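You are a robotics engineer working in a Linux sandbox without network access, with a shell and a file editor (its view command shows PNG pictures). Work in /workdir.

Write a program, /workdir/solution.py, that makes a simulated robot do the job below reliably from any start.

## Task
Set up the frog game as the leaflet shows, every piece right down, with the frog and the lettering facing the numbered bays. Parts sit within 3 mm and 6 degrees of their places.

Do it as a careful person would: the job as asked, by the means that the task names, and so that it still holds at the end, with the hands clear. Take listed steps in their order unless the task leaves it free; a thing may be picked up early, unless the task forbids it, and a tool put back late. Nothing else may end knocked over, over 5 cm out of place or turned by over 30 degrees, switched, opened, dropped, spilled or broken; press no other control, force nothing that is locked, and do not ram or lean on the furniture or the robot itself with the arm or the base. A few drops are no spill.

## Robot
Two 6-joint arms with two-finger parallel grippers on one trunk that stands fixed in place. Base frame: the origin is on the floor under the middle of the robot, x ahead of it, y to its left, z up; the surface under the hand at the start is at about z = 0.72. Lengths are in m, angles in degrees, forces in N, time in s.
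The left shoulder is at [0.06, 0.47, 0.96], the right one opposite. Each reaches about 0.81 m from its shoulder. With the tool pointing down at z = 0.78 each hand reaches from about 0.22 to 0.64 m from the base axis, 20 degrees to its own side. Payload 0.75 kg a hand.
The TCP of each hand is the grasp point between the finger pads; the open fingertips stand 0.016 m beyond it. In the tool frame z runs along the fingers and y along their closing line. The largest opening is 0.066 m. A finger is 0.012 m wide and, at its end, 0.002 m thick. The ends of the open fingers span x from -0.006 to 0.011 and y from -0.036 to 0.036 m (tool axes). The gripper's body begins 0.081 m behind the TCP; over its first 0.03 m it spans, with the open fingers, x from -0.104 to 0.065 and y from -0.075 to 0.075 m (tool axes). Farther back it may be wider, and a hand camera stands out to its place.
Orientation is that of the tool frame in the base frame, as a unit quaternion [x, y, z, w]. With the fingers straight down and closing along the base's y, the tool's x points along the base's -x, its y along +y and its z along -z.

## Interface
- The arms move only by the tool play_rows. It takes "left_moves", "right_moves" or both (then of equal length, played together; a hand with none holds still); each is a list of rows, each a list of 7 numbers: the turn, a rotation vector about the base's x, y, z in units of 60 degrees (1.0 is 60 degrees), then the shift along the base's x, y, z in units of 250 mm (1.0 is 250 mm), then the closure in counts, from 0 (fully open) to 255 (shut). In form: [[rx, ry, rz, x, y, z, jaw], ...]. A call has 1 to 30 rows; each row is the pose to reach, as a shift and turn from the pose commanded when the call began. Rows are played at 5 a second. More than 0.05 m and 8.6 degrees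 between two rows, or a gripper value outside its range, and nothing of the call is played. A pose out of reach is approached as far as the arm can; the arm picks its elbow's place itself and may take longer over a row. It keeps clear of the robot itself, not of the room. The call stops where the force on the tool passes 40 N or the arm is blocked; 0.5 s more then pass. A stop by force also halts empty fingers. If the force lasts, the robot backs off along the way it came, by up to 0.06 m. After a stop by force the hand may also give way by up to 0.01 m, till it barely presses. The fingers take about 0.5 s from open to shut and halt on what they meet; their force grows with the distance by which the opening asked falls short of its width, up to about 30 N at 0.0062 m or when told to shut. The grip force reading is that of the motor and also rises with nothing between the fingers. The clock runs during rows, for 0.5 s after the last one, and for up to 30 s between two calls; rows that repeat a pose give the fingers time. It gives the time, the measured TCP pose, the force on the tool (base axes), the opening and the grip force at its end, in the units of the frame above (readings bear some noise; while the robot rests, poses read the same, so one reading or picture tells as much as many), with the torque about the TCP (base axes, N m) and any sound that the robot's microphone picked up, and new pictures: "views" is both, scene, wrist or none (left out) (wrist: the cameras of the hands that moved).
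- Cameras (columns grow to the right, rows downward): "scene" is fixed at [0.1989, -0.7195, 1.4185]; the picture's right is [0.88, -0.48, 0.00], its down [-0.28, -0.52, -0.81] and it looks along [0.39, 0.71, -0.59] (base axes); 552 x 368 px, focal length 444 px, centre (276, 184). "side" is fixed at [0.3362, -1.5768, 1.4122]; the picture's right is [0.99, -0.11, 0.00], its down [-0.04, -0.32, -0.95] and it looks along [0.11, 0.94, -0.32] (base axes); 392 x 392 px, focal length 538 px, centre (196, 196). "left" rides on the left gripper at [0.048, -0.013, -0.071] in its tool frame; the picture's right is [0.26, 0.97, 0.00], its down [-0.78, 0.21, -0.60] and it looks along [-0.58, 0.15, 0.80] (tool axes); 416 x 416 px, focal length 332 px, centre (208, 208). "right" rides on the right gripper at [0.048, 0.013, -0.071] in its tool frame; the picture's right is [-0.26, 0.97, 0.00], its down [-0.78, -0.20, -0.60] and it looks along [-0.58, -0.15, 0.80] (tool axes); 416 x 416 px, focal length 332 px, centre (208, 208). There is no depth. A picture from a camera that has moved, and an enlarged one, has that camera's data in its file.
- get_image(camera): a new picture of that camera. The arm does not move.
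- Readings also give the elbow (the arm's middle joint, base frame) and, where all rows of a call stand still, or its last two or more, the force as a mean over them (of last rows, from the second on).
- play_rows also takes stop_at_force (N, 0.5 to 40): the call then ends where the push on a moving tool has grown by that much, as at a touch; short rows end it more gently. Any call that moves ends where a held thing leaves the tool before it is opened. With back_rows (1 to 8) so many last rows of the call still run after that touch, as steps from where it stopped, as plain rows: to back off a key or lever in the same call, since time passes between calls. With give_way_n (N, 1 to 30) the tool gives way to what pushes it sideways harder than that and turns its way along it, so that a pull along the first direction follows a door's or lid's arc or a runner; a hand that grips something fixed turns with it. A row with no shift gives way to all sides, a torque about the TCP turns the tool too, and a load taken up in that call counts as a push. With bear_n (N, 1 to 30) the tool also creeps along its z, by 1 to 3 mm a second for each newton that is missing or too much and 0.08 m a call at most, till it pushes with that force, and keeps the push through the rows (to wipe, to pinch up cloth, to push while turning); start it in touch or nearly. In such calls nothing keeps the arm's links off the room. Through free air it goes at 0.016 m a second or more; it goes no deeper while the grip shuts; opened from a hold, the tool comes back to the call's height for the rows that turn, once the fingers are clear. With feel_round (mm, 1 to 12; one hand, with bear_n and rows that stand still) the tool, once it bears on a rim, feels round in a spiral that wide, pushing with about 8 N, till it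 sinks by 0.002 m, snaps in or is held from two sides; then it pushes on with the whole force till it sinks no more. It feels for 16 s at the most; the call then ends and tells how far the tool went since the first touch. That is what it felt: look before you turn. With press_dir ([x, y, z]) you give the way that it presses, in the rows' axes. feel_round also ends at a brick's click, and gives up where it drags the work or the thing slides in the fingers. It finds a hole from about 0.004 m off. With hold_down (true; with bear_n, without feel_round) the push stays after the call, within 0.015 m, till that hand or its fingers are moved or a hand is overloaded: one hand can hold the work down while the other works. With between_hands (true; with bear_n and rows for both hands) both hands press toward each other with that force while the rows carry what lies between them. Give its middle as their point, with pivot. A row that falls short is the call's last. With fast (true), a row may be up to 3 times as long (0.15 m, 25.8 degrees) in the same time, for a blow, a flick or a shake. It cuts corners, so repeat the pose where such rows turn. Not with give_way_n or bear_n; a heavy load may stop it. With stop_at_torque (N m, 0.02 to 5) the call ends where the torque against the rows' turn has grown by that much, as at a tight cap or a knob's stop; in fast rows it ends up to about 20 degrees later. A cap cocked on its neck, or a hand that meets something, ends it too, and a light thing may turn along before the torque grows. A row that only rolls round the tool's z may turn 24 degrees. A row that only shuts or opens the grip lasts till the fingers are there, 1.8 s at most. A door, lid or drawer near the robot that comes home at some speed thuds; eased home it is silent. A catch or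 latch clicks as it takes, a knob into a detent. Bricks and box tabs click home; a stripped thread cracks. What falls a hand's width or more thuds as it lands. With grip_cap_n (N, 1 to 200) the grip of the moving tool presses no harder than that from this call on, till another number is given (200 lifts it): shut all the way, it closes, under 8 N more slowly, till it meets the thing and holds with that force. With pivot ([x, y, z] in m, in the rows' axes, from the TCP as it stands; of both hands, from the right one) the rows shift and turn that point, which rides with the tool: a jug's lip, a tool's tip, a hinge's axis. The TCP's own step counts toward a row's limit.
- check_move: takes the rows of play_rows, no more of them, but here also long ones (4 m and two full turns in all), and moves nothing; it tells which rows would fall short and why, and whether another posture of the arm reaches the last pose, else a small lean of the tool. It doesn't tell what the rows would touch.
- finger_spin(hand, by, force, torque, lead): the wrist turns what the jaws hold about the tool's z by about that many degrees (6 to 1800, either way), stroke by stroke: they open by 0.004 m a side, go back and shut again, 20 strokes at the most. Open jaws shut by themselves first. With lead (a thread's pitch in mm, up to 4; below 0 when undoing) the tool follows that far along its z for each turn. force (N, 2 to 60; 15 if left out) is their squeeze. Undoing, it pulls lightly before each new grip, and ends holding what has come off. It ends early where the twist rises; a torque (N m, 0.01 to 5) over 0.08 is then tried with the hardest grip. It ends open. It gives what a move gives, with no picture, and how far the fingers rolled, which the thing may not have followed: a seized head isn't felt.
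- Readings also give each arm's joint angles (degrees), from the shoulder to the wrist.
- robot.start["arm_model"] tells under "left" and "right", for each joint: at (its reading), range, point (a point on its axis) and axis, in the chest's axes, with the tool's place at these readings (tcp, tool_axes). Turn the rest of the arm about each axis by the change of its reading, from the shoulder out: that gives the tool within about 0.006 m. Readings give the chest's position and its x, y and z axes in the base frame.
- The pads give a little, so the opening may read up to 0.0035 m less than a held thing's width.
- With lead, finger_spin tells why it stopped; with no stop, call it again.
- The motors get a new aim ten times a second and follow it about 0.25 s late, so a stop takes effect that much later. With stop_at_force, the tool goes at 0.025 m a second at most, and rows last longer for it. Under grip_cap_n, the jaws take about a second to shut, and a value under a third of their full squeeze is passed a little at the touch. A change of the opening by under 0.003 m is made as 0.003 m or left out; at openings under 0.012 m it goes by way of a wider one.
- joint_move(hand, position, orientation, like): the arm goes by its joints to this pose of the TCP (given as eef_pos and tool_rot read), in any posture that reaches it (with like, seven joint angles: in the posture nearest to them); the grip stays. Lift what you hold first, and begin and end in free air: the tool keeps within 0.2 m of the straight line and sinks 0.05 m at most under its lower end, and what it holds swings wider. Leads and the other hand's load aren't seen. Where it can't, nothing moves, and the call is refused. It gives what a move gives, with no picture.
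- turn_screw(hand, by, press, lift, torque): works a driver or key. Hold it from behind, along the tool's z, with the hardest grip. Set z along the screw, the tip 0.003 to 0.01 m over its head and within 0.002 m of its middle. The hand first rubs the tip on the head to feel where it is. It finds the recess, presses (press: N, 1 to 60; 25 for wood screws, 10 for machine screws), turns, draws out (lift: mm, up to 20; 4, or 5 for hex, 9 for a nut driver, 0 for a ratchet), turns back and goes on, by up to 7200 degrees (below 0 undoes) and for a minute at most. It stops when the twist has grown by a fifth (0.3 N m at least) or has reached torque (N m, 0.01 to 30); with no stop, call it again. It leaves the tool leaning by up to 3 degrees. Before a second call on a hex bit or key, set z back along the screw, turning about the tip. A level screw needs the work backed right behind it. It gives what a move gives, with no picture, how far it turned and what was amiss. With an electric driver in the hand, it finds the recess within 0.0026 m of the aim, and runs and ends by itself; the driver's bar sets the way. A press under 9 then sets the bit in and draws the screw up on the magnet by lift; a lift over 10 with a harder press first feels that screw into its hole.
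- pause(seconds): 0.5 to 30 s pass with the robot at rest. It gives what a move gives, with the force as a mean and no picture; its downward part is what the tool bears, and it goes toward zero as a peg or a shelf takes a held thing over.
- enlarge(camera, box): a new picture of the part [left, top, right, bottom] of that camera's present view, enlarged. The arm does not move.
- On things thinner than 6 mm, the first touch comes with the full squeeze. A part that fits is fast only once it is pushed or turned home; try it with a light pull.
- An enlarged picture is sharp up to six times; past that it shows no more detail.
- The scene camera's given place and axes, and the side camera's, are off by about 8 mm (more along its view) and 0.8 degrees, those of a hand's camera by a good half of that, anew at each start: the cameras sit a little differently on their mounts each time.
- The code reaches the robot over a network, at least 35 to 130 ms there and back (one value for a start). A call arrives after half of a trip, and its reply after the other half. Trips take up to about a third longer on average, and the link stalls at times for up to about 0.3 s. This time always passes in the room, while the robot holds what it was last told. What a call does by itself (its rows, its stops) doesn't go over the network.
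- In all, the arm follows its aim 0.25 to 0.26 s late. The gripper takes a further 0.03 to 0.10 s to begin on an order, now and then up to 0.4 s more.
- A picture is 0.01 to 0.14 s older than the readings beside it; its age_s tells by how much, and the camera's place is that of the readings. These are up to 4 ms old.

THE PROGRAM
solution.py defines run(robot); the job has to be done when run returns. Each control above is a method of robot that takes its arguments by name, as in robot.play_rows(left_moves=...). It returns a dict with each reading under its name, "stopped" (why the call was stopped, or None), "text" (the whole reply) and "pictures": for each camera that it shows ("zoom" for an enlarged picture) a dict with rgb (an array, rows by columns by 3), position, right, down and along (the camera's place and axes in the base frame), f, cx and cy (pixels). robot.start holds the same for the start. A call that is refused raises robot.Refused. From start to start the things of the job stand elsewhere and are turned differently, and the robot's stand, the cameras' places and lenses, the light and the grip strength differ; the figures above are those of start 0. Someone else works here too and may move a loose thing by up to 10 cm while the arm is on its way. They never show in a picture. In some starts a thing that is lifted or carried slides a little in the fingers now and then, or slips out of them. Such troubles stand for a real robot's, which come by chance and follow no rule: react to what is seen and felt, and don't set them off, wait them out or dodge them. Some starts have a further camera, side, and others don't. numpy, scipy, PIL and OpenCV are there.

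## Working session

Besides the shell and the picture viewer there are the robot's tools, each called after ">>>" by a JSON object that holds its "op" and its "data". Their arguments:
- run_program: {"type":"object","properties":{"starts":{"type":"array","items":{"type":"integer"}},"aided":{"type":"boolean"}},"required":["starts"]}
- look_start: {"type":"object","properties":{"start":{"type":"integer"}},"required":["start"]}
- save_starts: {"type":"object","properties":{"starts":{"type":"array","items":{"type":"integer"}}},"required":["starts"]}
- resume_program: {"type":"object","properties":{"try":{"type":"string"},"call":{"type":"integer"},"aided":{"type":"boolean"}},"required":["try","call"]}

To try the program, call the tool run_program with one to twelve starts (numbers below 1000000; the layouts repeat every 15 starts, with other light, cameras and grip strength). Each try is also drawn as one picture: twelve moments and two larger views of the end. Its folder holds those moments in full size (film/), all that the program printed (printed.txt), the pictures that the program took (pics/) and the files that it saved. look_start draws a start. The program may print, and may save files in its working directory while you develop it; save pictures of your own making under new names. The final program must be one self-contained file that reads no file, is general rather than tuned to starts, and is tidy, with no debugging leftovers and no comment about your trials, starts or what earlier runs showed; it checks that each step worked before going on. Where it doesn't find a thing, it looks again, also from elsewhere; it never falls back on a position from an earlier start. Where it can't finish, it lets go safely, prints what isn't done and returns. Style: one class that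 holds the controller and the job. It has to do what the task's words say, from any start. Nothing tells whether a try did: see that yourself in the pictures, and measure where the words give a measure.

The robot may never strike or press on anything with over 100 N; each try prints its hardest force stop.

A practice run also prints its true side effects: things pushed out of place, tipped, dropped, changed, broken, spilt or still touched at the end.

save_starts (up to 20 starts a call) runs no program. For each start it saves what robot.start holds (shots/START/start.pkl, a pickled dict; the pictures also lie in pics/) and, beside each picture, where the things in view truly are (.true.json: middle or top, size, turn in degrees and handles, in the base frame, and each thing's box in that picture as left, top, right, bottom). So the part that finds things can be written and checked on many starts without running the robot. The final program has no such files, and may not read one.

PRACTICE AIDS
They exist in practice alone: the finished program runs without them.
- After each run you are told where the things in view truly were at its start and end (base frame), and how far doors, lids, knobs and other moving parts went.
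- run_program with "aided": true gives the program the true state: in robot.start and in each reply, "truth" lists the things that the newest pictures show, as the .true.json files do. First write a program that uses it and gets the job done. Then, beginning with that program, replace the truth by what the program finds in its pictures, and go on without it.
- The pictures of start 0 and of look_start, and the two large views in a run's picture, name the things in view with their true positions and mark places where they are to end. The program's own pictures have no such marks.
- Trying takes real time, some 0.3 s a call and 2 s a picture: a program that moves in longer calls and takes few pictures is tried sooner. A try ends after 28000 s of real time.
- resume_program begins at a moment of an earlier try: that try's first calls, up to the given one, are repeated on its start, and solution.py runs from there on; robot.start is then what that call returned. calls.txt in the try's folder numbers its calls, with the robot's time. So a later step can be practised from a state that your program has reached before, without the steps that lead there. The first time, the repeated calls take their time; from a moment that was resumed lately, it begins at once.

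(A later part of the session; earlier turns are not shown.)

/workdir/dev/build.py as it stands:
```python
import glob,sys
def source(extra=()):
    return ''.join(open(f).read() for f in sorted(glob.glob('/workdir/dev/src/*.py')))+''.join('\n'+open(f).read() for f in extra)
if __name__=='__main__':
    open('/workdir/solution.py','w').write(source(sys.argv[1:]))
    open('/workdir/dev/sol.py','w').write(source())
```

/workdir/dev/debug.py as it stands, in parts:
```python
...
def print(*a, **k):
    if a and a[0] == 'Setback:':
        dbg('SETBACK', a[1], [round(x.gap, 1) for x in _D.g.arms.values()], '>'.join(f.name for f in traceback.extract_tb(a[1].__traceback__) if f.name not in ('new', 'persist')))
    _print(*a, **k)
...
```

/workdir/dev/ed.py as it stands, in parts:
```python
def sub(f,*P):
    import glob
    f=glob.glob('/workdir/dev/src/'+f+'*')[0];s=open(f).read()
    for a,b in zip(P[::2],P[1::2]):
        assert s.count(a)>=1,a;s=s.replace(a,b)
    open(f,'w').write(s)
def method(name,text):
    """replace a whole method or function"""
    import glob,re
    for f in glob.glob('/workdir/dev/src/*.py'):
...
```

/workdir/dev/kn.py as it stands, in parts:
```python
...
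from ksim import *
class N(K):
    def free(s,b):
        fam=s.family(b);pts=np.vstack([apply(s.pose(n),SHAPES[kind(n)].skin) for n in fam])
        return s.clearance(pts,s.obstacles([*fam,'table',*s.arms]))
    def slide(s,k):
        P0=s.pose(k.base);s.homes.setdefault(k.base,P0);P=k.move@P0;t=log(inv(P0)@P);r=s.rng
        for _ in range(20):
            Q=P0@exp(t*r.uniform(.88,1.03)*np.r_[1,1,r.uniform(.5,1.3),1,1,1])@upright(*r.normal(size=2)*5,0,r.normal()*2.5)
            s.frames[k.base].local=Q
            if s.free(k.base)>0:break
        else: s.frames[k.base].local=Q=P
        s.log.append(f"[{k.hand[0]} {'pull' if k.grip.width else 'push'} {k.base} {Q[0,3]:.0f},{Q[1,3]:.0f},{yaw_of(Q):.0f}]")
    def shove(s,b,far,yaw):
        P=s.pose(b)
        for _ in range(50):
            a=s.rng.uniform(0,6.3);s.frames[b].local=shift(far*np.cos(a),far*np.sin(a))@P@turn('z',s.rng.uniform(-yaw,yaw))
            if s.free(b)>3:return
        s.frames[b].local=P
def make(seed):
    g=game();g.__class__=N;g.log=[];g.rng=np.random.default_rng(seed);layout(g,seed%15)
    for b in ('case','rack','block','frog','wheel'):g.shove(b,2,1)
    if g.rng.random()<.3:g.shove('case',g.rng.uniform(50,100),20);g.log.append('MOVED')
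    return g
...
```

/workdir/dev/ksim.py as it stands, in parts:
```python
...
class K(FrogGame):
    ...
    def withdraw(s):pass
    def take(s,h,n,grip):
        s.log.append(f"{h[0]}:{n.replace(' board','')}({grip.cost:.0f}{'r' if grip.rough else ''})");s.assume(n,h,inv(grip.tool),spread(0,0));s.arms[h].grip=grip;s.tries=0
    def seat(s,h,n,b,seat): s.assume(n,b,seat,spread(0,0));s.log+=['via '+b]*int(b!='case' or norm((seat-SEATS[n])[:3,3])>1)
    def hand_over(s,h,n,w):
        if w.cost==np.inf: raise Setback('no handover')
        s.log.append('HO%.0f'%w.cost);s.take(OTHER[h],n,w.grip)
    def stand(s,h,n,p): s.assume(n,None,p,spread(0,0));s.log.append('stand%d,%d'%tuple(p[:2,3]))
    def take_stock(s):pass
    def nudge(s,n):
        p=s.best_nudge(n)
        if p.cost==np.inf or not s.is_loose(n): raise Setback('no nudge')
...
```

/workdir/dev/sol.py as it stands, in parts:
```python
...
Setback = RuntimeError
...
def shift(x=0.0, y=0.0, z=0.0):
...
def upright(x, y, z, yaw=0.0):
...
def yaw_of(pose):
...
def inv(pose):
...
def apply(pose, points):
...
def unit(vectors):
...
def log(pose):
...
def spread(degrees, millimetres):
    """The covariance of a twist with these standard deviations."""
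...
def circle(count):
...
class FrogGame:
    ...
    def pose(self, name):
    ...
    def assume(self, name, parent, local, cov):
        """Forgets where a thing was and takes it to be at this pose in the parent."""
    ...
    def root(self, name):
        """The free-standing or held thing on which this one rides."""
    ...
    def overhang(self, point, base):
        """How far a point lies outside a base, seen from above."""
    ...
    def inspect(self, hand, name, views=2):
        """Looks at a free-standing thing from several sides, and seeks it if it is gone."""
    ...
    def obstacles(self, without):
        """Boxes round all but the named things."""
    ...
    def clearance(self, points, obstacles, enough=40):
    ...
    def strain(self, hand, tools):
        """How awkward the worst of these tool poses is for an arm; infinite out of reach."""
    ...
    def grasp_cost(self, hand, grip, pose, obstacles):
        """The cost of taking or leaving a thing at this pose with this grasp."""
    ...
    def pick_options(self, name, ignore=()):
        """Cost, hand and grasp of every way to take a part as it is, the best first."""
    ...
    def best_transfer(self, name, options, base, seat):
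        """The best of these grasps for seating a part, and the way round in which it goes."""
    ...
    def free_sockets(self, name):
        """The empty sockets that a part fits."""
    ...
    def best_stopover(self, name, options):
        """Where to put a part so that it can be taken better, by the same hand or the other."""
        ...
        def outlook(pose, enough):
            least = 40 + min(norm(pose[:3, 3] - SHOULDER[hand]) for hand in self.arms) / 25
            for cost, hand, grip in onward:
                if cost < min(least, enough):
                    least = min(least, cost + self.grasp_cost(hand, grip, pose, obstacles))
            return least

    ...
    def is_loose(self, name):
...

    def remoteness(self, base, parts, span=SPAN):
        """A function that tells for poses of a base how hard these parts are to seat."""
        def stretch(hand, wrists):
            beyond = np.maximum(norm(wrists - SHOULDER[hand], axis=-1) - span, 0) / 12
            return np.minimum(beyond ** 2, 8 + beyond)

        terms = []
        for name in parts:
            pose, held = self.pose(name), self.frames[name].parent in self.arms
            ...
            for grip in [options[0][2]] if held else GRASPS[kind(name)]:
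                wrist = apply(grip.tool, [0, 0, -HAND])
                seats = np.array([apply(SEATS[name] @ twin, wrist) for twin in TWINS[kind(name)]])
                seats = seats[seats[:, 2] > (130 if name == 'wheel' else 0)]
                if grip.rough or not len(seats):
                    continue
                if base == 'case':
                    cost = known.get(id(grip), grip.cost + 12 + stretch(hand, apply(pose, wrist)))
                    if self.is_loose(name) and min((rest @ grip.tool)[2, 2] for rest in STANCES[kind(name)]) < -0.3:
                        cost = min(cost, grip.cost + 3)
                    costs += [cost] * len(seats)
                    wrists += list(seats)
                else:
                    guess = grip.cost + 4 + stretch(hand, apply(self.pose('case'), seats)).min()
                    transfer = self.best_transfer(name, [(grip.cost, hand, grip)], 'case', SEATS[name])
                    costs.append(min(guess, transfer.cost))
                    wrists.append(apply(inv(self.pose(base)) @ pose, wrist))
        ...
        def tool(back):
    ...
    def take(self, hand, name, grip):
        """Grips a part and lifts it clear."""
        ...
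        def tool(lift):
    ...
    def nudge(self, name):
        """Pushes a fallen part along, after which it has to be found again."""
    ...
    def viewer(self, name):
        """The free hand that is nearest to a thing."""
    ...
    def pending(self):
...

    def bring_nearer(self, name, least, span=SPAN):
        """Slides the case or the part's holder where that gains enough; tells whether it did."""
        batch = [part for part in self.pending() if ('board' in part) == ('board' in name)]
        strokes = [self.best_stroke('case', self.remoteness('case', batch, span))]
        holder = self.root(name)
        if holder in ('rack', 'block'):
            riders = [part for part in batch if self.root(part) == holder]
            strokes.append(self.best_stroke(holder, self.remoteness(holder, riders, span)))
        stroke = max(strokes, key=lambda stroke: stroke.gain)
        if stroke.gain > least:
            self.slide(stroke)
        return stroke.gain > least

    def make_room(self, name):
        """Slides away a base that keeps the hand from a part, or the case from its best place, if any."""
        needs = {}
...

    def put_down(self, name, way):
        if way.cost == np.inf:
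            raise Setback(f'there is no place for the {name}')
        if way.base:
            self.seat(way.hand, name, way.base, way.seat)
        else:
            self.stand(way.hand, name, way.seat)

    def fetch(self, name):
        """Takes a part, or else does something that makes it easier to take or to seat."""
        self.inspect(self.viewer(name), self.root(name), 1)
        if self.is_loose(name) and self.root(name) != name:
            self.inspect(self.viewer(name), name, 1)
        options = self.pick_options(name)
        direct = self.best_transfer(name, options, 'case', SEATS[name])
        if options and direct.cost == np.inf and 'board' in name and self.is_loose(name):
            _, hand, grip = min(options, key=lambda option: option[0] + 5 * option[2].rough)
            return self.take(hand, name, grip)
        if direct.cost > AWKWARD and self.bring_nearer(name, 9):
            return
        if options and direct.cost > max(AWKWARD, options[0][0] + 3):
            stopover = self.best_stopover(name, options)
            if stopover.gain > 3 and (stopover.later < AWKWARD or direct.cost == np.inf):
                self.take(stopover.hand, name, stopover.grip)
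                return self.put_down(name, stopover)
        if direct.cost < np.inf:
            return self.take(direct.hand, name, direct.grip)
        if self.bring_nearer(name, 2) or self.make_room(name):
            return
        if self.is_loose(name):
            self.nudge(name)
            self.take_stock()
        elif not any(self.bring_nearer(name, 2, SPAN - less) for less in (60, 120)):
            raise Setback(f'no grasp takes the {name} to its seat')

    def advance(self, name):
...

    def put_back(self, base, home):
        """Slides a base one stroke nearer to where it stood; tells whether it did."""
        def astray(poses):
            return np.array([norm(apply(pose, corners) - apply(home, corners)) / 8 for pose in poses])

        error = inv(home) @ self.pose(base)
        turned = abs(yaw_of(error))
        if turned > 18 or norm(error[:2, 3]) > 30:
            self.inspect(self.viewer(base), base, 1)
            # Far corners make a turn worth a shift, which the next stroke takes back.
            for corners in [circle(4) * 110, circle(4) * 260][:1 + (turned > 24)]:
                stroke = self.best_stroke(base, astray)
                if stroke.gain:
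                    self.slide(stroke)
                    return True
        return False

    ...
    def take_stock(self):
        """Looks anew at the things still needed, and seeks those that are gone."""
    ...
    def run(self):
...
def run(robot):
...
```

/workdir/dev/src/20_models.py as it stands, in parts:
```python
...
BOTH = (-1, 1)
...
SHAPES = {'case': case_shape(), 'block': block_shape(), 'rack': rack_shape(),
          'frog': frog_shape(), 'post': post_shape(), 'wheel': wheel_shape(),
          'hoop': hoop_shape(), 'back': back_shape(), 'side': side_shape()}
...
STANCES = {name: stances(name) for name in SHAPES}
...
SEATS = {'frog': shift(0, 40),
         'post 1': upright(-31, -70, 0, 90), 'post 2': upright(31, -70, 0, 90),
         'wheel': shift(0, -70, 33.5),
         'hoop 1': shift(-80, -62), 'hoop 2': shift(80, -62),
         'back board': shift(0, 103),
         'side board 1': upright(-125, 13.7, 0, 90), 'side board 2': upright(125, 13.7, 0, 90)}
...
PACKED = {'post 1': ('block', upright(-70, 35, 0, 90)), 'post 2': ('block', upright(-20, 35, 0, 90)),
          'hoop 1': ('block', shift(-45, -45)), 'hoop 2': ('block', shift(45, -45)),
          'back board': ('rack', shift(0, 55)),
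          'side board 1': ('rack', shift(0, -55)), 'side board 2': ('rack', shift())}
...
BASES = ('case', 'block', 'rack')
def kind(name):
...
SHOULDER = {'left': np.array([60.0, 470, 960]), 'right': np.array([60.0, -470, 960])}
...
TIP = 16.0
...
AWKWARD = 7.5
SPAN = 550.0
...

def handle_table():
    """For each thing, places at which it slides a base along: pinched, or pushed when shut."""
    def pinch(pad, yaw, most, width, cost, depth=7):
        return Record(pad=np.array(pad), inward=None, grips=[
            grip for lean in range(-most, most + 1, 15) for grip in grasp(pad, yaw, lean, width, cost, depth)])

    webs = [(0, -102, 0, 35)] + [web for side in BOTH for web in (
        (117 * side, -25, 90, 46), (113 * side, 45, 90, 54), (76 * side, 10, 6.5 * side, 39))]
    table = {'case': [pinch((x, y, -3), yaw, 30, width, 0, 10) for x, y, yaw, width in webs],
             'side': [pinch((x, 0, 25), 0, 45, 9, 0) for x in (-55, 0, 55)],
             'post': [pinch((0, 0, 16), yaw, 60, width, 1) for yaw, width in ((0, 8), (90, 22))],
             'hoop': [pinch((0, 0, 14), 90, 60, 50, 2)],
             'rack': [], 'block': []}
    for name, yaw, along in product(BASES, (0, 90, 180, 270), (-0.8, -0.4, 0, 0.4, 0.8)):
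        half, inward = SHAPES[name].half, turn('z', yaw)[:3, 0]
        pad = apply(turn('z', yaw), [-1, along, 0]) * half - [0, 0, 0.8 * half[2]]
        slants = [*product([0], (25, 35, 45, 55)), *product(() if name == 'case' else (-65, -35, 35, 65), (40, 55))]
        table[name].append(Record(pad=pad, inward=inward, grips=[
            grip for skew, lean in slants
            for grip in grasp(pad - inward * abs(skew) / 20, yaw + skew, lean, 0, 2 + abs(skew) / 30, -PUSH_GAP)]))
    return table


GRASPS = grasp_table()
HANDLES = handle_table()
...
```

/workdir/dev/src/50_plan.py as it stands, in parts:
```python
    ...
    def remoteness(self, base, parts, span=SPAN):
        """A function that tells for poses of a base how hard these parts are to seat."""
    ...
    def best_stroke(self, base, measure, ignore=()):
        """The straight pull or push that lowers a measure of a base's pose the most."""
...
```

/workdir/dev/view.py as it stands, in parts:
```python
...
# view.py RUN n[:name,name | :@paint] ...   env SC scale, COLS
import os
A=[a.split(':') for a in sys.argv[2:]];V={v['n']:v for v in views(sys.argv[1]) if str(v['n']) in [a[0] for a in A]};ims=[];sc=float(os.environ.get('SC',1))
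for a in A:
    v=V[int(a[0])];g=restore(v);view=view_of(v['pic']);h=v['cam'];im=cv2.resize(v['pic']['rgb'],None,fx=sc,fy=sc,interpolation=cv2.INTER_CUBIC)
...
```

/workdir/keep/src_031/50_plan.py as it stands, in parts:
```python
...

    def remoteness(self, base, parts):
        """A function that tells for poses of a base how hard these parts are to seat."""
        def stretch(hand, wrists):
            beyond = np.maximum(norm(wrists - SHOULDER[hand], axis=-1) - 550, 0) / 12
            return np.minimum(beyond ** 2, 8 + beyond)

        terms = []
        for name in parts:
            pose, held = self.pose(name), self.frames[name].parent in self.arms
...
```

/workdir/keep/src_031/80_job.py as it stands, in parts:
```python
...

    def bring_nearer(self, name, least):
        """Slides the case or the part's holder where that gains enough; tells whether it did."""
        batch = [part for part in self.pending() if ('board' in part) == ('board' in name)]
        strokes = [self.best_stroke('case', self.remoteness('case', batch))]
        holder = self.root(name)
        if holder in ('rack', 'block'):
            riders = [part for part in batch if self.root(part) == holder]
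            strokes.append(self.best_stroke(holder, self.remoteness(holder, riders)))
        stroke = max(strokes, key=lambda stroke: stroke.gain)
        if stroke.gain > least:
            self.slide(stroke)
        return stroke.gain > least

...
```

```bash
cd /workdir && cat > tmp/t.py <<'EOF'
import sys;sys.path.insert(0,'dev');seed=int(sys.argv[1]);base=sys.argv[2];sys.argv=sys.argv[:1]
from kn import *
g=make(seed);g.run();home=g.homes[base];start=g.pose(base)
print({b:(g.pose(b)[:2,3],yaw_of(g.pose(b))) for b in BASES},home[:2,3],yaw_of(home))
corners=circle(4)*110
measure=lambda poses:np.array([norm(apply(pose, corners) - apply(home, corners)) / 8 for pose in poses])
family=g.family(base);now=measure(start[None])[0];strokes=[]
for hi,handle in enumerate(HANDLES[base]):
  for way in circle(24):
    pad,poses=handle.pad,[start]
    while len(poses) < (26 if handle.inward is None else 13):
        if handle.inward is not None and poses[-1][:3, :3] @ handle.inward @ way < 0.94: break
        point = apply(poses[-1], pad);lever = (point - poses[-1][:3, 3]) * [1, 1, 0]
        swing = np.cross(lever, 10 * way)[2] / (lever @ lever + (0.9 * norm(SHAPES[base].half[:2])) ** 2)
        poses.append(upright(*point + 10 * way, np.degrees(swing)) @ shift(*-point) @ poses[-1])
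    gains = now - measure(np.array(poses)) - 0.08 * np.arange(len(poses));gains[:3]=0
    strokes.append((gains,poses,hi,handle))
seen=set()
crowd = g.obstacles([*family, 'table', *g.arms])
skin = np.vstack([apply(inv(start) @ g.pose(name), SHAPES[kind(name)].skin[::3]) for name in family])
for gains,poses,hi,h in sorted(strokes,key=lambda s:-s[0].max()):
    if hi in seen or gains.max()<1.5: continue
    seen.add(hi);free = next((i for i, pose in enumerate(poses) if g.clearance(apply(pose, skin), crowd, 15) < 15), len(poses))
    R=[]
    for hand in g.arms:
        st=[gr for gr in h.grips if g.strain(hand,[start@gr.tool])<np.inf]
        ok=[gr for gr in st if g.grasp_cost(hand,gr,start,g.obstacles([base,*g.arms]))<np.inf]
        rc=[next((i for i,p in enumerate(poses) if g.strain(hand,[start@gr.tool,p@gr.tool])==np.inf),len(poses)) for gr in ok]
        R.append((hand[0],len(st),len(ok),rc))
    print(hi,h.pad.round(),'push' if h.inward is not None else 'pull',apply(start,h.pad).round(),round(gains.max(),1),gains.argmax(),'free',free,R)
EOF
OMP_NUM_THREADS=1 python3 tmp/t.py 54 case
```

```text
The game is set up.
{'case': (array([483.36, 141.95]), np.float64(121.74455798050705)), 'block': (array([ 490.71, -166.97]), np.float64(-97.08942104521478)), 'rack': (array([595.63, 412.73]), np.float64(-74.8451205804695))} [556.34 106.97] 97.03715994176589
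4 [117 -25  -3] pull [443. 255. 779.] 18.5 12 free 1 [('l', 10, 1, [16]), ('r', 0, 0, [])]
0 [   0 -102   -3] pull [570. 196. 779.] 16.6 10 free 1 [('l', 6, 0, []), ('r', 0, 0, [])]
6 [76 10 -3] pull [435. 201. 779.] 14.2 9 free 1 [('l', 6, 1, [9]), ('r', 0, 0, [])]
5 [113  45  -3] pull [386. 214. 779.] 14.1 10 free 1 [('l', 10, 0, []), ('r', 0, 0, [])]
26 [112. 120. -25.] push [322. 174. 757.] 10.2 9 free 1 [('l', 8, 2, [13, 13]), ('r', 4, 0, [])]
19 [140.  -0. -25.] push [410. 261. 757.] 9.4 8 free 2 [('l', 7, 7, [13, 13, 13, 13, 13, 13, 13]), ('r', 0, 0, [])]
1 [-117  -25   -3] pull [566.  56. 779.] 9.1 7 free 2 [('l', 0, 0, []), ('r', 0, 0, [])]
18 [140.  48. -25.] push [369. 236. 757.] 9.0 7 free 2 [('l', 4, 4, [7, 7, 13, 13]), ('r', 0, 0, [])]
20 [140. -48. -25.] push [451. 286. 757.] 8.8 7 free 2 [('l', 8, 8, [8, 8, 8, 8, 8, 8, 8, 8]), ('r', 0, 0, [])]
17 [140.  96. -25.] push [328. 210. 757.] 8.1 7 free 2 [('l', 4, 1, [10]), ('r', 0, 0, [])]
3 [-76  10  -3] pull [515.  72. 779.] 8.0 7 free 2 [('l', 4, 1, [4]), ('r', 0, 0, [])]
21 [140. -96. -25.] push [491. 312. 757.] 7.2 6 free 2 [('l', 8, 8, [7, 7, 7, 7, 7, 7, 7, 7]), ('r', 0, 0, [])]
25 [ 56. 120. -25.] push [352. 126. 757.] 6.4 7 free 1 [('l', 8, 3, [13, 13, 13]), ('r', 8, 3, [1, 6, 8])]
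2 [-113   45   -3] pull [505.  22. 779.] 5.5 7 free 3 [('l', 0, 0, []), ('r', 2, 0, [])]
24 [  0. 120. -25.] push [381.  79. 757.] 3.4 5 free 1 [('l', 8, 5, [8, 8, 8, 8, 8]), ('r', 8, 5, [6, 8, 8, 8, 8])]
```

```bash
cd /workdir && sleep 420; cat tmp/k1.txt tmp/k2.txt | awk '{print $3}' | sort | uniq -c; grep -h  FAIL tmp/k1.txt tmp/k2.txt | cut -c1-500; grep -h ASTRAY tmp/k1.txt tmp/k2.txt | cut -c1-60; cat tmp/k1.txt tmp/k2.txt | grep -o "[0-9]* slides" | awk '{s+=$1;n++}END{print s/n}'; cat tmp/k1.txt tmp/k2.txt > tmp/k_a.txt
```

```text
      7 ASTRAY
      2 FAIL
    368 ok
366 6 FAIL ['wheel', 'hoop 1', 'hoop 2', 'back board', 'side board 1', 'side board 2'] {'case': (11, 4)} 30 slides 68 s MOVED [r pull case 509,-8,-163] [r pull case 406,-104,-159] r:frog(0) r:post 1(1) r:post 2(1) [r pull case 481,-30,-165] [r pull case 399,-92,-162] [l pull case 457,-35,-157] [r pull case 408,-107,-156] [r pull case 465,-31,-160] [r pull case 418,-106,-157] [r pull case 472,-25,-162] [r pull case 410,-105,-156] [r pull case 456,-46,-163] [r pull case 405,-97,-161] [r pull case 
383 8 FAIL ['wheel', 'hoop 1', 'hoop 2', 'back board', 'side board 2', 'side board 1'] {'block': (6, 7), 'case': (20, 13)} 26 slides 49 s MOVED r:frog(1) [r pull block 518,-229,-84] r:post 1(0) r:post 2(0) [r pull case 325,156,-93] [r pull case 313,23,-90] [r pull case 329,171,-95] [r pull case 318,13,-88] [r pull case 331,185,-97] [l pull case 322,65,-86] [l pull case 318,176,-94] [l pull case 319,32,-89] [r pull case 324,160,-96] [r pull case 313,32,-90] [r pull case 329,172,-98] [r pull case 
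54 9 ASTRAY  {'case': (80, 24)} 3 slides 15 s [r pull case 4
66 6 ASTRAY  {'case': (20, 4), 'rack': (62, 11)} 7 slides 9 
276 6 ASTRAY  {'case': (27, 2), 'rack': (50, 13)} 7 slides 1
69 9 ASTRAY  {'case': (39, 74)} 6 slides 10 s [r pull case 4
219 9 ASTRAY  {'case': (66, 27)} 5 slides 15 s [r pull case 
249 9 ASTRAY  {'case': (94, 16)} 5 slides 15 s [r pull case 
339 9 ASTRAY  {'case': (40, 56), 'block': (60, 10)} 12 slide
4.73475
```

```bash
cd /workdir && pkill -f kn.py; cat > tmp/t2.py <<'EOF'
import sys;sys.path.insert(0,'dev');seed=int(sys.argv[1]);sys.argv=sys.argv[:1]
from kn import *
g=make(seed)
class Stop(Exception):pass
old=N.slide
def slide(s,k):
    n=s.pending()[0];o=s.pick_options(n);d=s.best_transfer(n,o,'case',SEATS[n])
    print(n,s.pose(n)[:2,3],'opts',len(o),[(round(c,1),h[0]) for c,h,_ in o[:3]],'direct',round(d.cost,1),'>'.join(f.name for f in traceback.extract_stack()[-4:-1]),k.base,round(k.gain,1),s.pose(k.base)[:2,3],'->',(k.move@s.pose(k.base))[:2,3])
    old(s,k)
    if sum('[' in l for l in s.log)>7: raise Stop
N.slide=slide
try:g.run()
except Stop:pass
EOF
OMP_NUM_THREADS=1 python3 tmp/t2.py 366; OMP_NUM_THREADS=1 python3 tmp/t2.py 383
```

```text
frog [ 461.37 -289.76] opts 99 [(np.float64(0.0), 'r'), (np.float64(0.2), 'r'), (np.float64(0.2), 'r')] direct inf advance>fetch>bring_nearer case 28.5 [528.82  19.34] -> [505.59 -11.24]
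frog [ 461.37 -289.76] opts 99 [(np.float64(0.0), 'r'), (np.float64(0.2), 'r'), (np.float64(0.2), 'r')] direct inf advance>fetch>bring_nearer case 83.2 [509.29  -7.77] -> [ 400.34 -110.42]
wheel [ 403.58 -139.59] opts 0 [] direct inf advance>fetch>make_room case 53.2 [ 405.53 -104.08] -> [486.04 -31.97]
wheel [ 403.58 -139.59] opts 0 [] direct inf advance>fetch>bring_nearer case 8.6 [481.34 -29.66] -> [ 393.43 -108.02]
wheel [ 403.58 -139.59] opts 0 [] direct inf advance>fetch>make_room case 45.7 [399.17 -91.56] -> [474.   -27.47]
wheel [ 403.58 -139.59] opts 0 [] direct inf advance>fetch>bring_nearer case 3.8 [456.57 -35.22] -> [ 406.23 -108.11]
wheel [ 403.58 -139.59] opts 0 [] direct inf advance>fetch>make_room case 50.5 [ 407.51 -106.54] -> [458.56 -35.  ]
wheel [ 403.58 -139.59] opts 0 [] direct inf advance>fetch>bring_nearer case 6.0 [465.11 -30.84] -> [ 408.29 -110.3 ]
post 1 [615.97 -76.04] opts 1 [(np.float64(5.4), 'r')] direct inf advance>fetch>bring_nearer block 29.1 [ 582.42 -146.75] -> [ 517.83 -246.67]
wheel [534.01  56.77] opts 0 [] direct inf advance>fetch>make_room case 5.8 [313.86  28.01] -> [325.96 174.88]
wheel [534.01  56.77] opts 0 [] direct inf advance>fetch>bring_nearer case 7.5 [325.04 156.24] -> [315.05  18.42]
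wheel [534.01  56.77] opts 0 [] direct inf advance>fetch>make_room case 5.1 [312.54  23.21] -> [326.04 179.52]
wheel [534.01  56.77] opts 0 [] direct inf advance>fetch>bring_nearer case 10.4 [329.33 171.07] -> [316.5   14.28]
wheel [534.01  56.77] opts 0 [] direct inf advance>fetch>make_room case 8.1 [318.4   13.08] -> [331.08 180.06]
wheel [534.01  56.77] opts 0 [] direct inf advance>fetch>bring_nearer case 15.8 [331.45 185.48] -> [314.69  53.71]
wheel [534.01  56.77] opts 0 [] direct inf advance>fetch>make_room case 13.4 [322.15  65.19] -> [313.31 173.  ]
```

```bash
cd /workdir && ls dev; grep -l ksim dev/*.py; cat dev/kdrop.py 2>/dev/null | head -50
```

```text
build.py
cal.py
cover.py
debug.py
e2.py
e3.py
e4.py
e5.py
ed.py
ep.sh
fg.py
fit.py
fitfrog.py
gfind.py
kdrop.py
kin.py
kn.py
ksim.py
kstray.py
layouts.py
log.sh
mkfind.py
p1.py
p2.py
p3.py
p4.py
p5.py
p6.py
p7.py
p8.py
part.sh
replay.py
show.py
slides.py
sol.py
src
t1.py
tfind.py
tools.py
vfind.py
view.py
why.py
x1.py
x2.py
x3.py
x4.py
x5.py
x6.py
x7.py
xr.py
dev/kdrop.py
dev/kn.py
dev/kstray.py
# kinematic test of dropped parts: args part count seed
from tools import *
a=sys.argv[1:];sys.argv=sys.argv[:1]
from ksim import K
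rng=np.random.default_rng(int(a[2]));n=a[0]
for i in range(int(a[1])):
    g=game();g.__class__=K;g.log=[];layout(g,5);t=time.time()
    for p in SEATS:
        if p==n:break
        g.assume(p,'case',SEATS[p],spread(0,0));g.done.add(p)
    if 'board' in n:g.assume('case',None,upright(370,0,782,rng.uniform(0,360)),spread(0,0))
    while True:
        k=rng.integers(len(STANCES[kind(n)]));P=upright(*rng.uniform((280,-500),(700,-100))*[1,-1 if 'board' in n else 1],720,rng.uniform(0,360))@STANCES[kind(n)][k]
        if g.clearance(apply(P,SHAPES[kind(n)].skin),g.obstacles([n,'table',*g.arms]))>5:break
    g.assume(n,None,P,spread(0,0))
    try:
        for _ in range(9):
            if n not in g.done:g.advance(n)
    except Setback as e:g.log.append('FAIL '+str(e))
    print(k,P[:2,3].round(),n in g.done,' '.join(g.log),round(time.time()-t),flush=True)
```

```bash
cd /workdir && cat > tmp/e.py <<'EOF'
import sys; sys.path.insert(0,'dev')
from ed import *
method('bring_nearer', '''
    def bring_nearer(self, name, least, span=SPAN):
        """Slides the case or the part's holder where that gains enough; tells whether it did."""
        batch = [part for part in self.pending() if ('board' in part) == ('board' in name)]
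        holder, strokes = self.root(name), []
        if self.pick_options(name) or holder == 'case':
            strokes.append(self.best_stroke('case', self.remoteness('case', batch, span)))
        if holder in ('rack', 'block'):
            riders = [part for part in batch if self.root(part) == holder]
            strokes.append(self.best_stroke(holder, self.remoteness(holder, riders, span)))
        stroke = max(strokes, key=lambda stroke: stroke.gain, default=Record(gain=0))
        if stroke.gain > least:
            self.slide(stroke)
        return stroke.gain > least
''')
method('put_back', '''
    def put_back(self, base, home):
        """Slides a base one stroke on its way to where it stood; tells whether it did."""
        error = inv(home) @ self.pose(base)
        if abs(yaw_of(error)) < 18 and norm(error[:2, 3]) < 30:
            return False
        self.inspect(self.viewer(base), base, 1)
        stroke = self.best_return(base, home)
        if stroke:
            self.slide(stroke)
        return bool(stroke)
''')
s=open('dev/src/50_plan.py').read().rstrip('\n')+'''

    def best_return(self, base, home):
        """The first of a few strokes that together take a base nearest to a pose, if any do."""
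        def astray(goal, radius=110):
            corners = circle(4) * radius
            return lambda poses: np.array([norm(apply(pose, corners) - apply(goal, corners)) / 8 for pose in poses])

        frame, start, error = self.frames[base], self.pose(base), astray(home)
        best, least = None, error([start])[0]
        # The first stroke may also mainly turn the base, or take it round something in the way.
        for measure in [error, astray(home, 260), *(astray(shift(*step) @ home) for step in circle(4) * 80)]:
            first = stroke = self.best_stroke(base, measure)
            for count in range(1, 4):
                if stroke.gain:
                    frame.local = stroke.move @ frame.local
                    cost = error([frame.local])[0] + 1.5 * count
                    best, least = (first, cost) if cost < least else (best, least)
                    stroke = self.best_stroke(base, error)
            frame.local = start
            if least < 8:
                break
        return best

'''
open('dev/src/50_plan.py','w').write(s)
s=open('dev/kn.py').read()
s=s.replace("        s.log.append(f\"[{k.hand","""        for n in ('frog','wheel',*PACKED):
            if s.frames[n].parent is None:
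                for _ in range(60):
                    c=apply(s.pose(n),SHAPES[kind(n)].skin)
                    if s.overhang(c,k.base).min()>0:break
                    s.frames[n].local=shift(*unit((Q-P0)[:3,3])*4)@s.pose(n)
        s.log.append(f\"[{k.hand""")
s=s.replace("    def shove(s","""    def take(s,h,n,grip):
        P=s.pose(n);K.take(s,h,n,grip)
        if s.drops.get(n):
            s.drops[n]-=1;r=s.rng;m=apply(P,SHAPES[kind(n)].centre)
            for _ in range(300):
                c=m[:2]+r.normal(size=2)*50;b=next((b for b in BASES if s.overhang(np.r_[c,0],b)<-10),None)
                st=STANCES[kind(n)];Q=upright(*c,s.pose(b)[2,3] if b else 720,r.uniform(0,360))@st[r.integers(len(st))]
                if s.clearance(apply(Q,SHAPES[kind(n)].skin)+[0,0,2],s.obstacles([n,'table',*s.arms]))>1:break
            s.assume(n,b,inv(s.pose(b))@Q,spread(0,0));s.log.append(f'DROP{c.round()}{b or ""}');raise Setback('dropped')
    def shove(s""")
s=s.replace("    if g.rng.random()<.3:","    g.drops={str(g.rng.choice(DROP)):1} if DROP else {}\n    if g.rng.random()<float(os.environ.get('MOVE',.3)):")
s=s.replace("class N(K):","import os\nDROP=[n for n in SEATS if kind(n) in os.environ.get('DROP','').split()]\nclass N(K):")
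open('dev/kn.py','w').write(s)
EOF
python3 tmp/e.py
(for s in 54 66 276 69; do OMP_NUM_THREADS=1 python3 dev/kn.py $s $((s+1)); done > tmp/k1.txt 2>&1 &  for s in 219 249 339 366 383; do OMP_NUM_THREADS=1 python3 dev/kn.py $s $((s+1)); done > tmp/k2.txt 2>&1; wait); cat tmp/k1.txt tmp/k2.txt | cut -c1-700
```

```text
Traceback (most recent call last):
  File "/workdir/dev/kn.py", line 4, in <module>
    from ksim import *
  File "/workdir/dev/ksim.py", line 1, in <module>
    from tools import *
  File "/workdir/dev/tools.py", line 6, in <module>
    np.set_printoptions(suppress=True,linewidth=170,precision=2)
    ^^
NameError: name 'np' is not defined
66 6 ok  {'case': (20, 4), 'rack': (31, 9)} 7 slides 14 s  
276 6 ok  {'case': (2, 4), 'rack': (31, 8)} 8 slides 23 s  
69 9 ok  {'case': (12, 16)} 9 slides 37 s  
219 9 ok  {'case': (8, 18)} 7 slides 53 s  
249 9 ok  {'case': (19, 4)} 6 slides 24 s  
339 9 ASTRAY  {'case': (40, 49), 'block': (53, 12)} 11 slides 66 s [r pull case 421,128,58] [l pull case 367,123,50] [l pull case 378,69,39] [r pull block 441,-310,-127] [r pull case 368,-50,22] r:frog(0) r:post 2(0) r:post 1(0) r:wheel(3) r:hoop 2(0) r:hoop 1(0) l:back(1) l:side 1(1) via case r:side 1(4) r:side 1(0) l:side 2(1) [r push block 493,-263,-129] [r pull case 461,-14,27] [r push case 528,46,41] [r push case 537,70,49] [r push block 450,-238,-114] [r push block 458,-209,-109] 
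366 6 ok  {'case': (18, 7), 'rack': (18, 3)} 9 slides 14 s  
383 8 ok  {'block': (18, 2), 'case': (6, 0)} 8 slides 10 s  
```

```bash
cd /workdir; export OMP_NUM_THREADS=1; (MOVE=1 timeout 1700 python3 dev/kn.py 1000 1300 > tmp/k1.txt 2>&1 & sleep 5; MOVE=0 DROP="frog post wheel hoop back side" timeout 1700 python3 dev/kn.py 2000 2300 > tmp/k2.txt 2>&1; wait)
```

```text
Still running in the background as job /tmp/bash_jobs.1000/66f9254fbd8b (pid 3286).
```

```bash
cd /workdir && sleep 500; for f in k1 k2; do awk '{print $3}' tmp/$f.txt | sort | uniq -c; grep -h FAIL tmp/$f.txt | cut -c1-650;  grep -h ASTRAY tmp/$f.txt | cut -c1-70; done
```

```text
      1 ASTRAY
    169 ok
1102 7 ASTRAY  {'case': (6, 2), 'rack': (208, 23)} 9 slides 22 s MOVED
      1 ASTRAY
     11 FAIL
     44 ok
2001 6 FAIL ['post 1', 'post 2', 'wheel', 'hoop 1', 'hoop 2', 'back board', 'side board 1', 'side board 2'] {'case': (9, 3)} 4 slides 7 s [l pull case 386,31,-170] r:frog(1) [l pull case 351,23,-174] r:post 1(1) DROP[ 750. -198.] [l pull case 480,88,-173] dge|Setback: no nudge|Setback: no nudge|Setback: no nudge|Setback: no nudge|Setback: no nudge|Setback: no nudge|Not done: post 1, post 2, wheel, hoop 1, hoop 2, back board, side board 1, side board 2|
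2003 8 FAIL ['back board', 'side board 2', 'side board 1'] {'case': (12, 10), 'block': (23, 1)} 7 slides 17 s l:frog(4) [r pull case 340,25,-100] [r pull block 540,-200,-88] r:post 1(1) r:post 2(0) [r pull case 326,-190,-88] l:wheel(4) stand390,67 r:wheel(1) r:hoop 1(0) r:hoop 2(0) [r pull case 321,-44,-86] l:back(1) DROP[658. 469.] nudge644,501 [r push block 563,-142,-87] [l pull case 348,105,-96]  nudge|Setback: no nudge|Setback: no nudge|Setback: no nudge|Setback: no nudge|Setback: no nudge|Setback: no nudge|Setback: no nudge|Setback: no nudge|Not done: back board, side board 2, side board 1|
2007 12 FAIL ['post 1', 'post 2', 'wheel', 'hoop 1', 'hoop 2', 'back board', 'side board 2', 'side board 1'] {'case': (7, 9)} 3 slides 5 s [l pull case 323,20,-87] r:frog(1) r:post 1(1) DROP[ 751. -234.] [l pull case 387,51,-90] dge|Setback: no nudge|Setback: no nudge|Setback: no nudge|Setback: no nudge|Setback: no nudge|Setback: no nudge|Not done: post 1, post 2, wheel, hoop 1, hoop 2, back board, side board 2, side board 1|
2013 3 FAIL ['back board', 'side board 2', 'side board 1'] {'case': (3, 0)} 4 slides 7 s [l pull case 364,-10,13] r:frog(3r) stand621,-474 r:frog(1) r:post 2(0) r:post 1(0) r:wheel(4) r:hoop 2(1) r:hoop 1(0) l:back(0) DROP[630. 386.] nudge629,481 [l pull case 522,21,7] [l pull case 550,32,6]  nudge|Setback: no nudge|Setback: no nudge|Setback: no nudge|Setback: no nudge|Setback: no nudge|Setback: no nudge|Setback: no nudge|Setback: no nudge|Not done: back board, side board 2, side board 1|
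2014 4 FAIL ['back board', 'side board 1', 'side board 2'] {'case': (8, 8)} 3 slides 8 s [l pull case 346,38,-174] r:frog(0) r:post 1(1) r:post 2(1) r:wheel(5) r:hoop 1(0) via case l:hoop 1(0) r:hoop 2(1) l:back(3) DROP[697. 480.] nudge683,511 [l pull case 378,62,-174]  nudge|Setback: no nudge|Setback: no nudge|Setback: no nudge|Setback: no nudge|Setback: no nudge|Setback: no nudge|Setback: no nudge|Setback: no nudge|Not done: back board, side board 1, side board 2|
2025 0 FAIL ['frog', 'post 2', 'post 1', 'wheel', 'hoop 2', 'hoop 1', 'back board', 'side board 2', 'side board 1'] {'case': (19, 3)} 3 slides 9 s [l pull case 364,23,7] r:frog(12r) DROP[ 925. -301.] [l pull case 486,86,6] tback: no nudge|Setback: no nudge|Setback: no nudge|Setback: no nudge|Setback: no nudge|Setback: no nudge|Not done: frog, post 2, post 1, wheel, hoop 2, hoop 1, back board, side board 2, side board 1|
2030 5 FAIL ['back board', 'side board 2', 'side board 1'] {} 1 slides 2 s r:frog(1) r:post 2(0) r:post 1(0) r:wheel(1) r:hoop 2(1) r:hoop 1(0) l:back(6) DROP[766. 340.]  nudge|Setback: no nudge|Setback: no nudge|Setback: no nudge|Setback: no nudge|Setback: no nudge|Setback: no nudge|Setback: no nudge|Setback: no nudge|Not done: back board, side board 2, side board 1|
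2033 8 FAIL ['hoop 2', 'back board', 'side board 2', 'side board 1'] {'case': (15, 1), 'block': (11, 4)} 6 slides 309 s [r pull case 363,-1,-104] r:frog(1) [r pull block 549,-261,-78] r:post 1(0) r:post 2(0) [l pull case 309,-145,-87] l:wheel(4) stand491,93 l:wheel(1) r:hoop 1(0) r:hoop 2(0) DROP[ 498. -233.]block r:hoop 2(3) stand248,-374 nudge354,-346 r:hoop 2(3) stand256,-468 nudge371,-465 r:hoop 2(3) stand238,-481 nudge352,-473 nudge447,-473 r:hoop 2(3) stand277,-474 nudge392,-469 r:hoop 2(3) stand266,-454 nudge380,-461 r:hoop 2(3) stand256,-449 nudge371,-451 r:hoop 2(3) stand238,-429 nudge353,-436 nudge448,-436 r:hoop 2(3) stand240,-397 
2046 6 FAIL ['post 1', 'post 2', 'wheel', 'hoop 1', 'hoop 2', 'back board', 'side board 1', 'side board 2'] {'case': (10, 2)} 4 slides 8 s [l pull case 374,28,-166] r:frog(1) [l pull case 342,18,-170] r:post 1(1) DROP[674. -68.] [l pull case 462,81,-172] dge|Setback: no nudge|Setback: no nudge|Setback: no nudge|Setback: no nudge|Setback: no nudge|Setback: no nudge|Not done: post 1, post 2, wheel, hoop 1, hoop 2, back board, side board 1, side board 2|
2052 12 FAIL ['hoop 2', 'back board', 'side board 2', 'side board 1'] {'case': (13, 0), 'block': (18, 3)} 5 slides 503 s [l pull case 320,39,-90] r:frog(1) r:post 1(1) r:post 2(1) r:wheel(0) r:hoop 1(1) r:hoop 2(0) DROP[ 596. -233.]block [r push block 646,-337,-74] r:hoop 2(3) stand273,-486 nudge385,-475 r:hoop 2(3) stand240,-450 nudge354,-442 nudge449,-442 r:hoop 2(3) stand232,-413 nudge339,-371 nudge427,-334 r:hoop 2(3) stand297,-428 nudge402,-381 r:hoop 2(3) stand254,-457 nudge361,-441 nudge456,-441 r:hoop 2(3) stand240,-440 nudge355,-433 nudge450,-433 r:hoop 2(3) stand252,-414 nudge340,-342 nudge435,-342 r:hoop 2(3) stand256,-432 nudge369
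2055 0 FAIL ['frog', 'post 2', 'post 1', 'wheel', 'hoop 2', 'hoop 1', 'back board', 'side board 2', 'side board 1'] {'case': (12, 3)} 3 slides 9 s [l pull case 368,25,15] r:frog(12r) DROP[ 811. -280.] [l pull case 491,84,8] tback: no nudge|Setback: no nudge|Setback: no nudge|Setback: no nudge|Setback: no nudge|Setback: no nudge|Not done: frog, post 2, post 1, wheel, hoop 2, hoop 1, back board, side board 2, side board 1|
2005 10 ASTRAY  {'case': (11, 3), 'block': (71, 11), 'rack': (12, 2)} 
```

```bash
cd /workdir && ls runs | cut -c1-3 | uniq -c | tr '\n' ' '; for d in runs/040_* runs/043_* runs/038_* runs/039_*; do [ -f $d/printed.txt ] && { n=$(grep -c Setback $d/printed.txt); [ $n -gt 0 ] && echo "$(basename $d): $(grep -v '^calls' $d/printed.txt | sed 's/Setback: //' | uniq | tr '\n' '|' | cut -c1-260)"; }; done
```

```text
      1 002       1 004       3 005       2 006       1 007       2 008       2 009       1 010       1 011       1 012       3 013       1 014       1 015       1 016       1 017       1 018      10 019       4 020       6 021       7 022       1 024       1 025       4 026       1 027       4 028       1 029       1 030      12 031       1 032       1 033       6 034      12 035       4 036       4 037       6 038       1 039      12 040       1 041       6 042      12 043      12 044 040_start300: the right arm was stopped|cannot get at the frog|Not done: frog, post 2, post 1, wheel, hoop 2, hoop 1, back board, side board 2, side board 1|
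040_start303: the frog is not where it was|The game is set up.|
040_start306: the wheel did not go in|The game is set up.|
040_start310: the left arm was stopped|the side board 2 is not right down|the left arm was stopped|The game is set up.|
040_start311: the case is not where it was|The game is set up.|
043_start312: the frog is not where it was|The game is set up.|
043_start315: the frog has turned in the fingers|The game is set up.|
043_start316: the frog is not where it was|the rack is not where it was|The game is set up.|
043_start324: the right arm was stopped|The game is set up.|
038_start240: the right arm was stopped|cannot make out the post 2|the post 2 is not where it was|cannot get at the post 2|FAILED post 2|the right arm was stopped|
038_start241: the right arm was stopped|the hoop 1 has left the block|the right arm was stopped|the hoop 1 has turned in the fingers|FAILED hoop 1|
038_start242: the right arm was stopped|cannot make out the post 1|the post 1 is not where it was|FAILED post 1|the right arm was stopped|cannot make out the post 2|FAILED post 2|the right arm was stopped|the hoop 1 is not where it was|the right arm was stopped|the hoop 1 d
038_start244: the right arm was stopped|the hoop 1 did not go in|the right arm does not reach|the right arm was stopped|
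038_start247: the right arm was stopped|cannot make out the post 1|cannot get at the post 1|FAILED post 1|the right arm was stopped|cannot make out the post 2|the right arm was stopped|
038_start252: the right arm was stopped|cannot make out the post 2|FAILED post 2|the right arm was stopped|cannot find: hoop 1|the right hand does not get to its place|the right arm was stopped|cannot find: hoop 1|FAILED hoop 1|the right arm was stopped|
```

```bash
cd /workdir && cat > tmp/e.py <<'EOF'
import sys; sys.path.insert(0,'dev')
from ed import *
sub('80', """        if self.bring_nearer(name, 2) or self.make_room(name):
            return
        if self.is_loose(name):
            self.nudge(name)
            self.take_stock()
        elif not any(self.bring_nearer(name, 2, SPAN - less) for less in (60, 120)):
            raise Setback(f'no grasp takes the {name} to its seat')
""", """        if self.bring_nearer(name, 2) or self.make_room(name) or self.rearrange(name):
            return
        if not self.is_loose(name):
            raise Setback(f'no grasp takes the {name} to its seat')
        self.nudge(name)
        self.take_stock()
""", "def bring_nearer(self, name, least, span=SPAN)", "def bring_nearer(self, name, least)", "batch, span)", "batch)", "riders, span)", "riders)",
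"""    def put_down(self""", '''    def rearrange(self, name):
        """Tries poses of the bases at random, and slides one towards the first that helps with a part."""
        def prospects():
            options = self.pick_options(name)
            return bool(options) + (self.best_transfer(name, options, 'case', SEATS[name]).cost < 2 * AWKWARD)

        now = prospects()
        bases = [base for base in BASES if base == self.root(name) or now and base == 'case']
        for size, base in product(np.linspace(0.3, 1, 150), bases):
            frame, start = self.frames[base], self.pose(base)
            x, y, yaw = self.random.normal(size=3) * [90, 90, 40] * size
            goal = frame.local = start @ upright(x, y, 0, yaw)
            crowd = self.obstacles([*self.family(base), 'table', *self.arms])
            helps = self.clearance(apply(goal, SHAPES[base].skin), crowd) > 20 and prospects() > now
            frame.local = start
            stroke = helps and self.best_return(base, goal)
            if stroke:
                self.slide(stroke)
                return True
        return False

    def put_down(self''')
sub('50', "def remoteness(self, base, parts, span=SPAN)", "def remoteness(self, base, parts)", "axis=-1) - span, 0)", "axis=-1) - SPAN, 0)",
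"least = 40 + min(norm(pose[:3, 3] - SHOULDER[hand]) for hand in self.arms) / 25", "least = 40 + max(min(norm(pose[:3, 3] - place) for place in SHOULDER.values()), 500) / 25")
EOF
python3 tmp/e.py; export OMP_NUM_THREADS=1
(for s in 2033 ; do MOVE=0 DROP="frog post wheel hoop back side" timeout 500 python3 dev/kn.py $s $((s+1)); done > tmp/k1.txt 2>&1 & sleep 3;  for s in 2052; do MOVE=0 DROP="frog post wheel hoop back side" timeout 500  python3 dev/kn.py $s $((s+1)); done > tmp/k2.txt 2>&1; wait); cat tmp/k1.txt tmp/k2.txt | cut -c1-900
```

```text
2033 8 FAIL ['hoop 2', 'back board', 'side board 2', 'side board 1'] {'case': (15, 1), 'block': (11, 4)} 6 slides 320 s [r pull case 363,-1,-104] r:frog(1) [r pull block 549,-261,-78] r:post 1(0) r:post 2(0) [l pull case 309,-145,-87] l:wheel(4) stand491,93 l:wheel(1) r:hoop 1(0) r:hoop 2(0) DROP[ 498. -233.]block nudge523,-208 r:hoop 2(3) stand480,-457 nudge527,-562 nudge540,-594 nudge527,-626 nudge502,-651 nudge467,-651 nudge432,-651 nudge527,-651 nudge492,-651 nudge457,-651 nudge422,-651 nudge517,-651 nudge482,-651 nudge447,-651 nudge412,-651 nudge507,-651 nudge472,-651 nudge437,-651 nudge532,-651 nudge497,-651 nudge462,-651 nudge427,-651 [r push block 574,-152,-84] [r pull case 325,97,-105] Setback: dropped|Not done: hoop 2, back board, side board 2, side board 1|
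```

```bash
cd /workdir && cat > tmp/t2.py <<'EOF'
import sys;sys.path.insert(0,'dev');seed=int(sys.argv[1]);sys.argv=sys.argv[:1]
from kn import *
g=make(seed)
class Stop(Exception):pass
def rea(s,n): raise Stop
N.rearrange=rea
try:g.run()
except Stop:pass
n=g.pending()[0];print(g.log[-3:],n,g.pose(n)[:3],{b:(g.pose(b)[:2,3],yaw_of(g.pose(b))) for b in BASES})
o=g.pick_options(n);print([(round(c,1),h[0],gr.width,gr.rough) for c,h,gr in o][:8])
for place in [('case',SEATS[n]),*g.free_sockets(n)]:
    R=[(round(g.best_transfer(n,[(gr.cost,h,gr)],*place).cost,1),h[0],gr.width,gr.tool[:3,2].round(1)) for h in g.arms for gr in GRASPS[kind(n)] if gr.width==50 and abs(gr.tool[1,2])>.6]
    print(place[0],place[1][:2,3],sorted([r for r in R if r[0]<99],key=lambda r:r[0])[:8])
t=time.time();st=g.best_stopover(n,o);print(st.cost,st.later,st.gain,time.time()-t)
EOF
MOVE=0 DROP="frog post wheel hoop back side" OMP_NUM_THREADS=1 python3 tmp/t2.py 2033
```

```text
Setback: dropped
['r:hoop 1(0)', 'r:hoop 2(0)', 'DROP[ 498. -233.]block'] hoop 2 [[  -0.99   -0.01    0.16  495.06]
 [  -0.16    0.06   -0.98 -213.24]
 [   0.     -1.     -0.06  749.17]] {'case': (array([ 308.73, -144.72]), np.float64(-87.17606122823494)), 'block': (array([ 548.58, -261.11]), np.float64(-77.70178408011321)), 'rack': (array([492.75, 425.38]), np.float64(-92.77893786384816))}
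[(np.float64(4.7), 'r', 50, False), (np.float64(4.7), 'r', 50, False), (np.float64(4.8), 'r', 50, False), (np.float64(4.8), 'r', 50, False), (np.float64(5.1), 'r', 50, False), (np.float64(5.1), 'r', 50, False), (np.float64(5.3), 'r', 50, False), (np.float64(5.3), 'r', 50, False)]
case [ 80. -62.] []
case [ 80. -62.] []
block [-45. -45.] []
block [ 45. -45.] []
66.4576097716347 60.0 1.8960545781268223 20.820786952972412
```

```bash
cd /workdir && cat > tmp/e.py <<'EOF'
import sys; sys.path.insert(0,'dev')
from ed import *
method('rearrange', '''
    def rearrange(self, name):
        """Tries poses of the bases at random, and slides one towards the first that helps with a part."""
        places, from_table = [('case', SEATS[name])], []
        if self.is_loose(name):
            places += self.free_sockets(name)
            from_table = [(grip.cost, hand, grip) for hand, grip in product(self.arms, GRASPS[kind(name)])
                          if suits_table(name, grip)]

        def prospects():
            options = self.pick_options(name)
            return bool(options) + any(self.best_transfer(name, from_table or options, *place).cost < 20
                                       for place in places)

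        now = prospects()
        bases = [base for base in BASES if now < 2 and base in (self.root(name), *dict(places))]
        for size, base in product(np.linspace(0.3, 1, 100), bases):
            frame, start = self.frames[base], self.pose(base)
            x, y, yaw = self.random.normal(size=3) * [90, 90, 40] * size
            goal = frame.local = start @ upright(x, y, 0, yaw)
            crowd = self.obstacles([*self.family(base), 'table', *self.arms])
            helps = self.clearance(apply(goal, SHAPES[base].skin), crowd) > 20 and prospects() > now
            frame.local = start
            stroke = helps and self.best_return(base, goal)
            if stroke:
                self.slide(stroke)
                return True
        return False
''')
sub('50', "if self.is_loose(name) and min((rest @ grip.tool)[2, 2] for rest in STANCES[kind(name)]) < -0.3:", "if self.is_loose(name) and suits_table(name, grip):")
sub('20', "def handle_table():", '''def suits_table(name, grip):
    """Whether a grasp can take a part that rests on the table."""
    tips = [(6 * x, grip.opening / 2 * y, TIP) for x, y in product(BOTH, BOTH)]
    tools = [stance @ grip.tool for stance in STANCES[kind(name)]]
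    return any(tool[2, 2] < -0.3 and apply(tool, tips)[:, 2].min() > -3 for tool in tools)


def handle_table():''')
EOF
python3 tmp/e.py; export OMP_NUM_THREADS=1
(for s in 2033 ; do MOVE=0 DROP="frog post wheel hoop back side" timeout 500 python3 dev/kn.py $s $((s+1)); done > tmp/k1.txt 2>&1 & sleep 3;  for s in 2052; do MOVE=0 DROP="frog post wheel hoop back side" timeout 500  python3 dev/kn.py $s $((s+1)); done > tmp/k2.txt 2>&1; wait); cat tmp/k1.txt tmp/k2.txt | cut -c1-900
```

```text
2033 8 ok  {'case': (15, 1), 'block': (5, 0)} 7 slides 47 s  
2052 12 ok  {'case': (5, 1), 'block': (28, 6)} 6 slides 100 s  
```

```bash
cd /workdir && rm -rf 044_start*; python3 dev/build.py dev/debug.py; cp -r dev/src keep/src_045; export OMP_NUM_THREADS=1; (MOVE=0.2 DROP="frog post wheel hoop side" nohup timeout 2000 python3 dev/kn.py 2060 2400 > tmp/k2.txt 2>&1 &) ; sleep 3; df -h /workdir | tail -1; du -sh runs
```

```text
/dev/vda        252G  2.9G   79G   4% /
1.3G	runs
```

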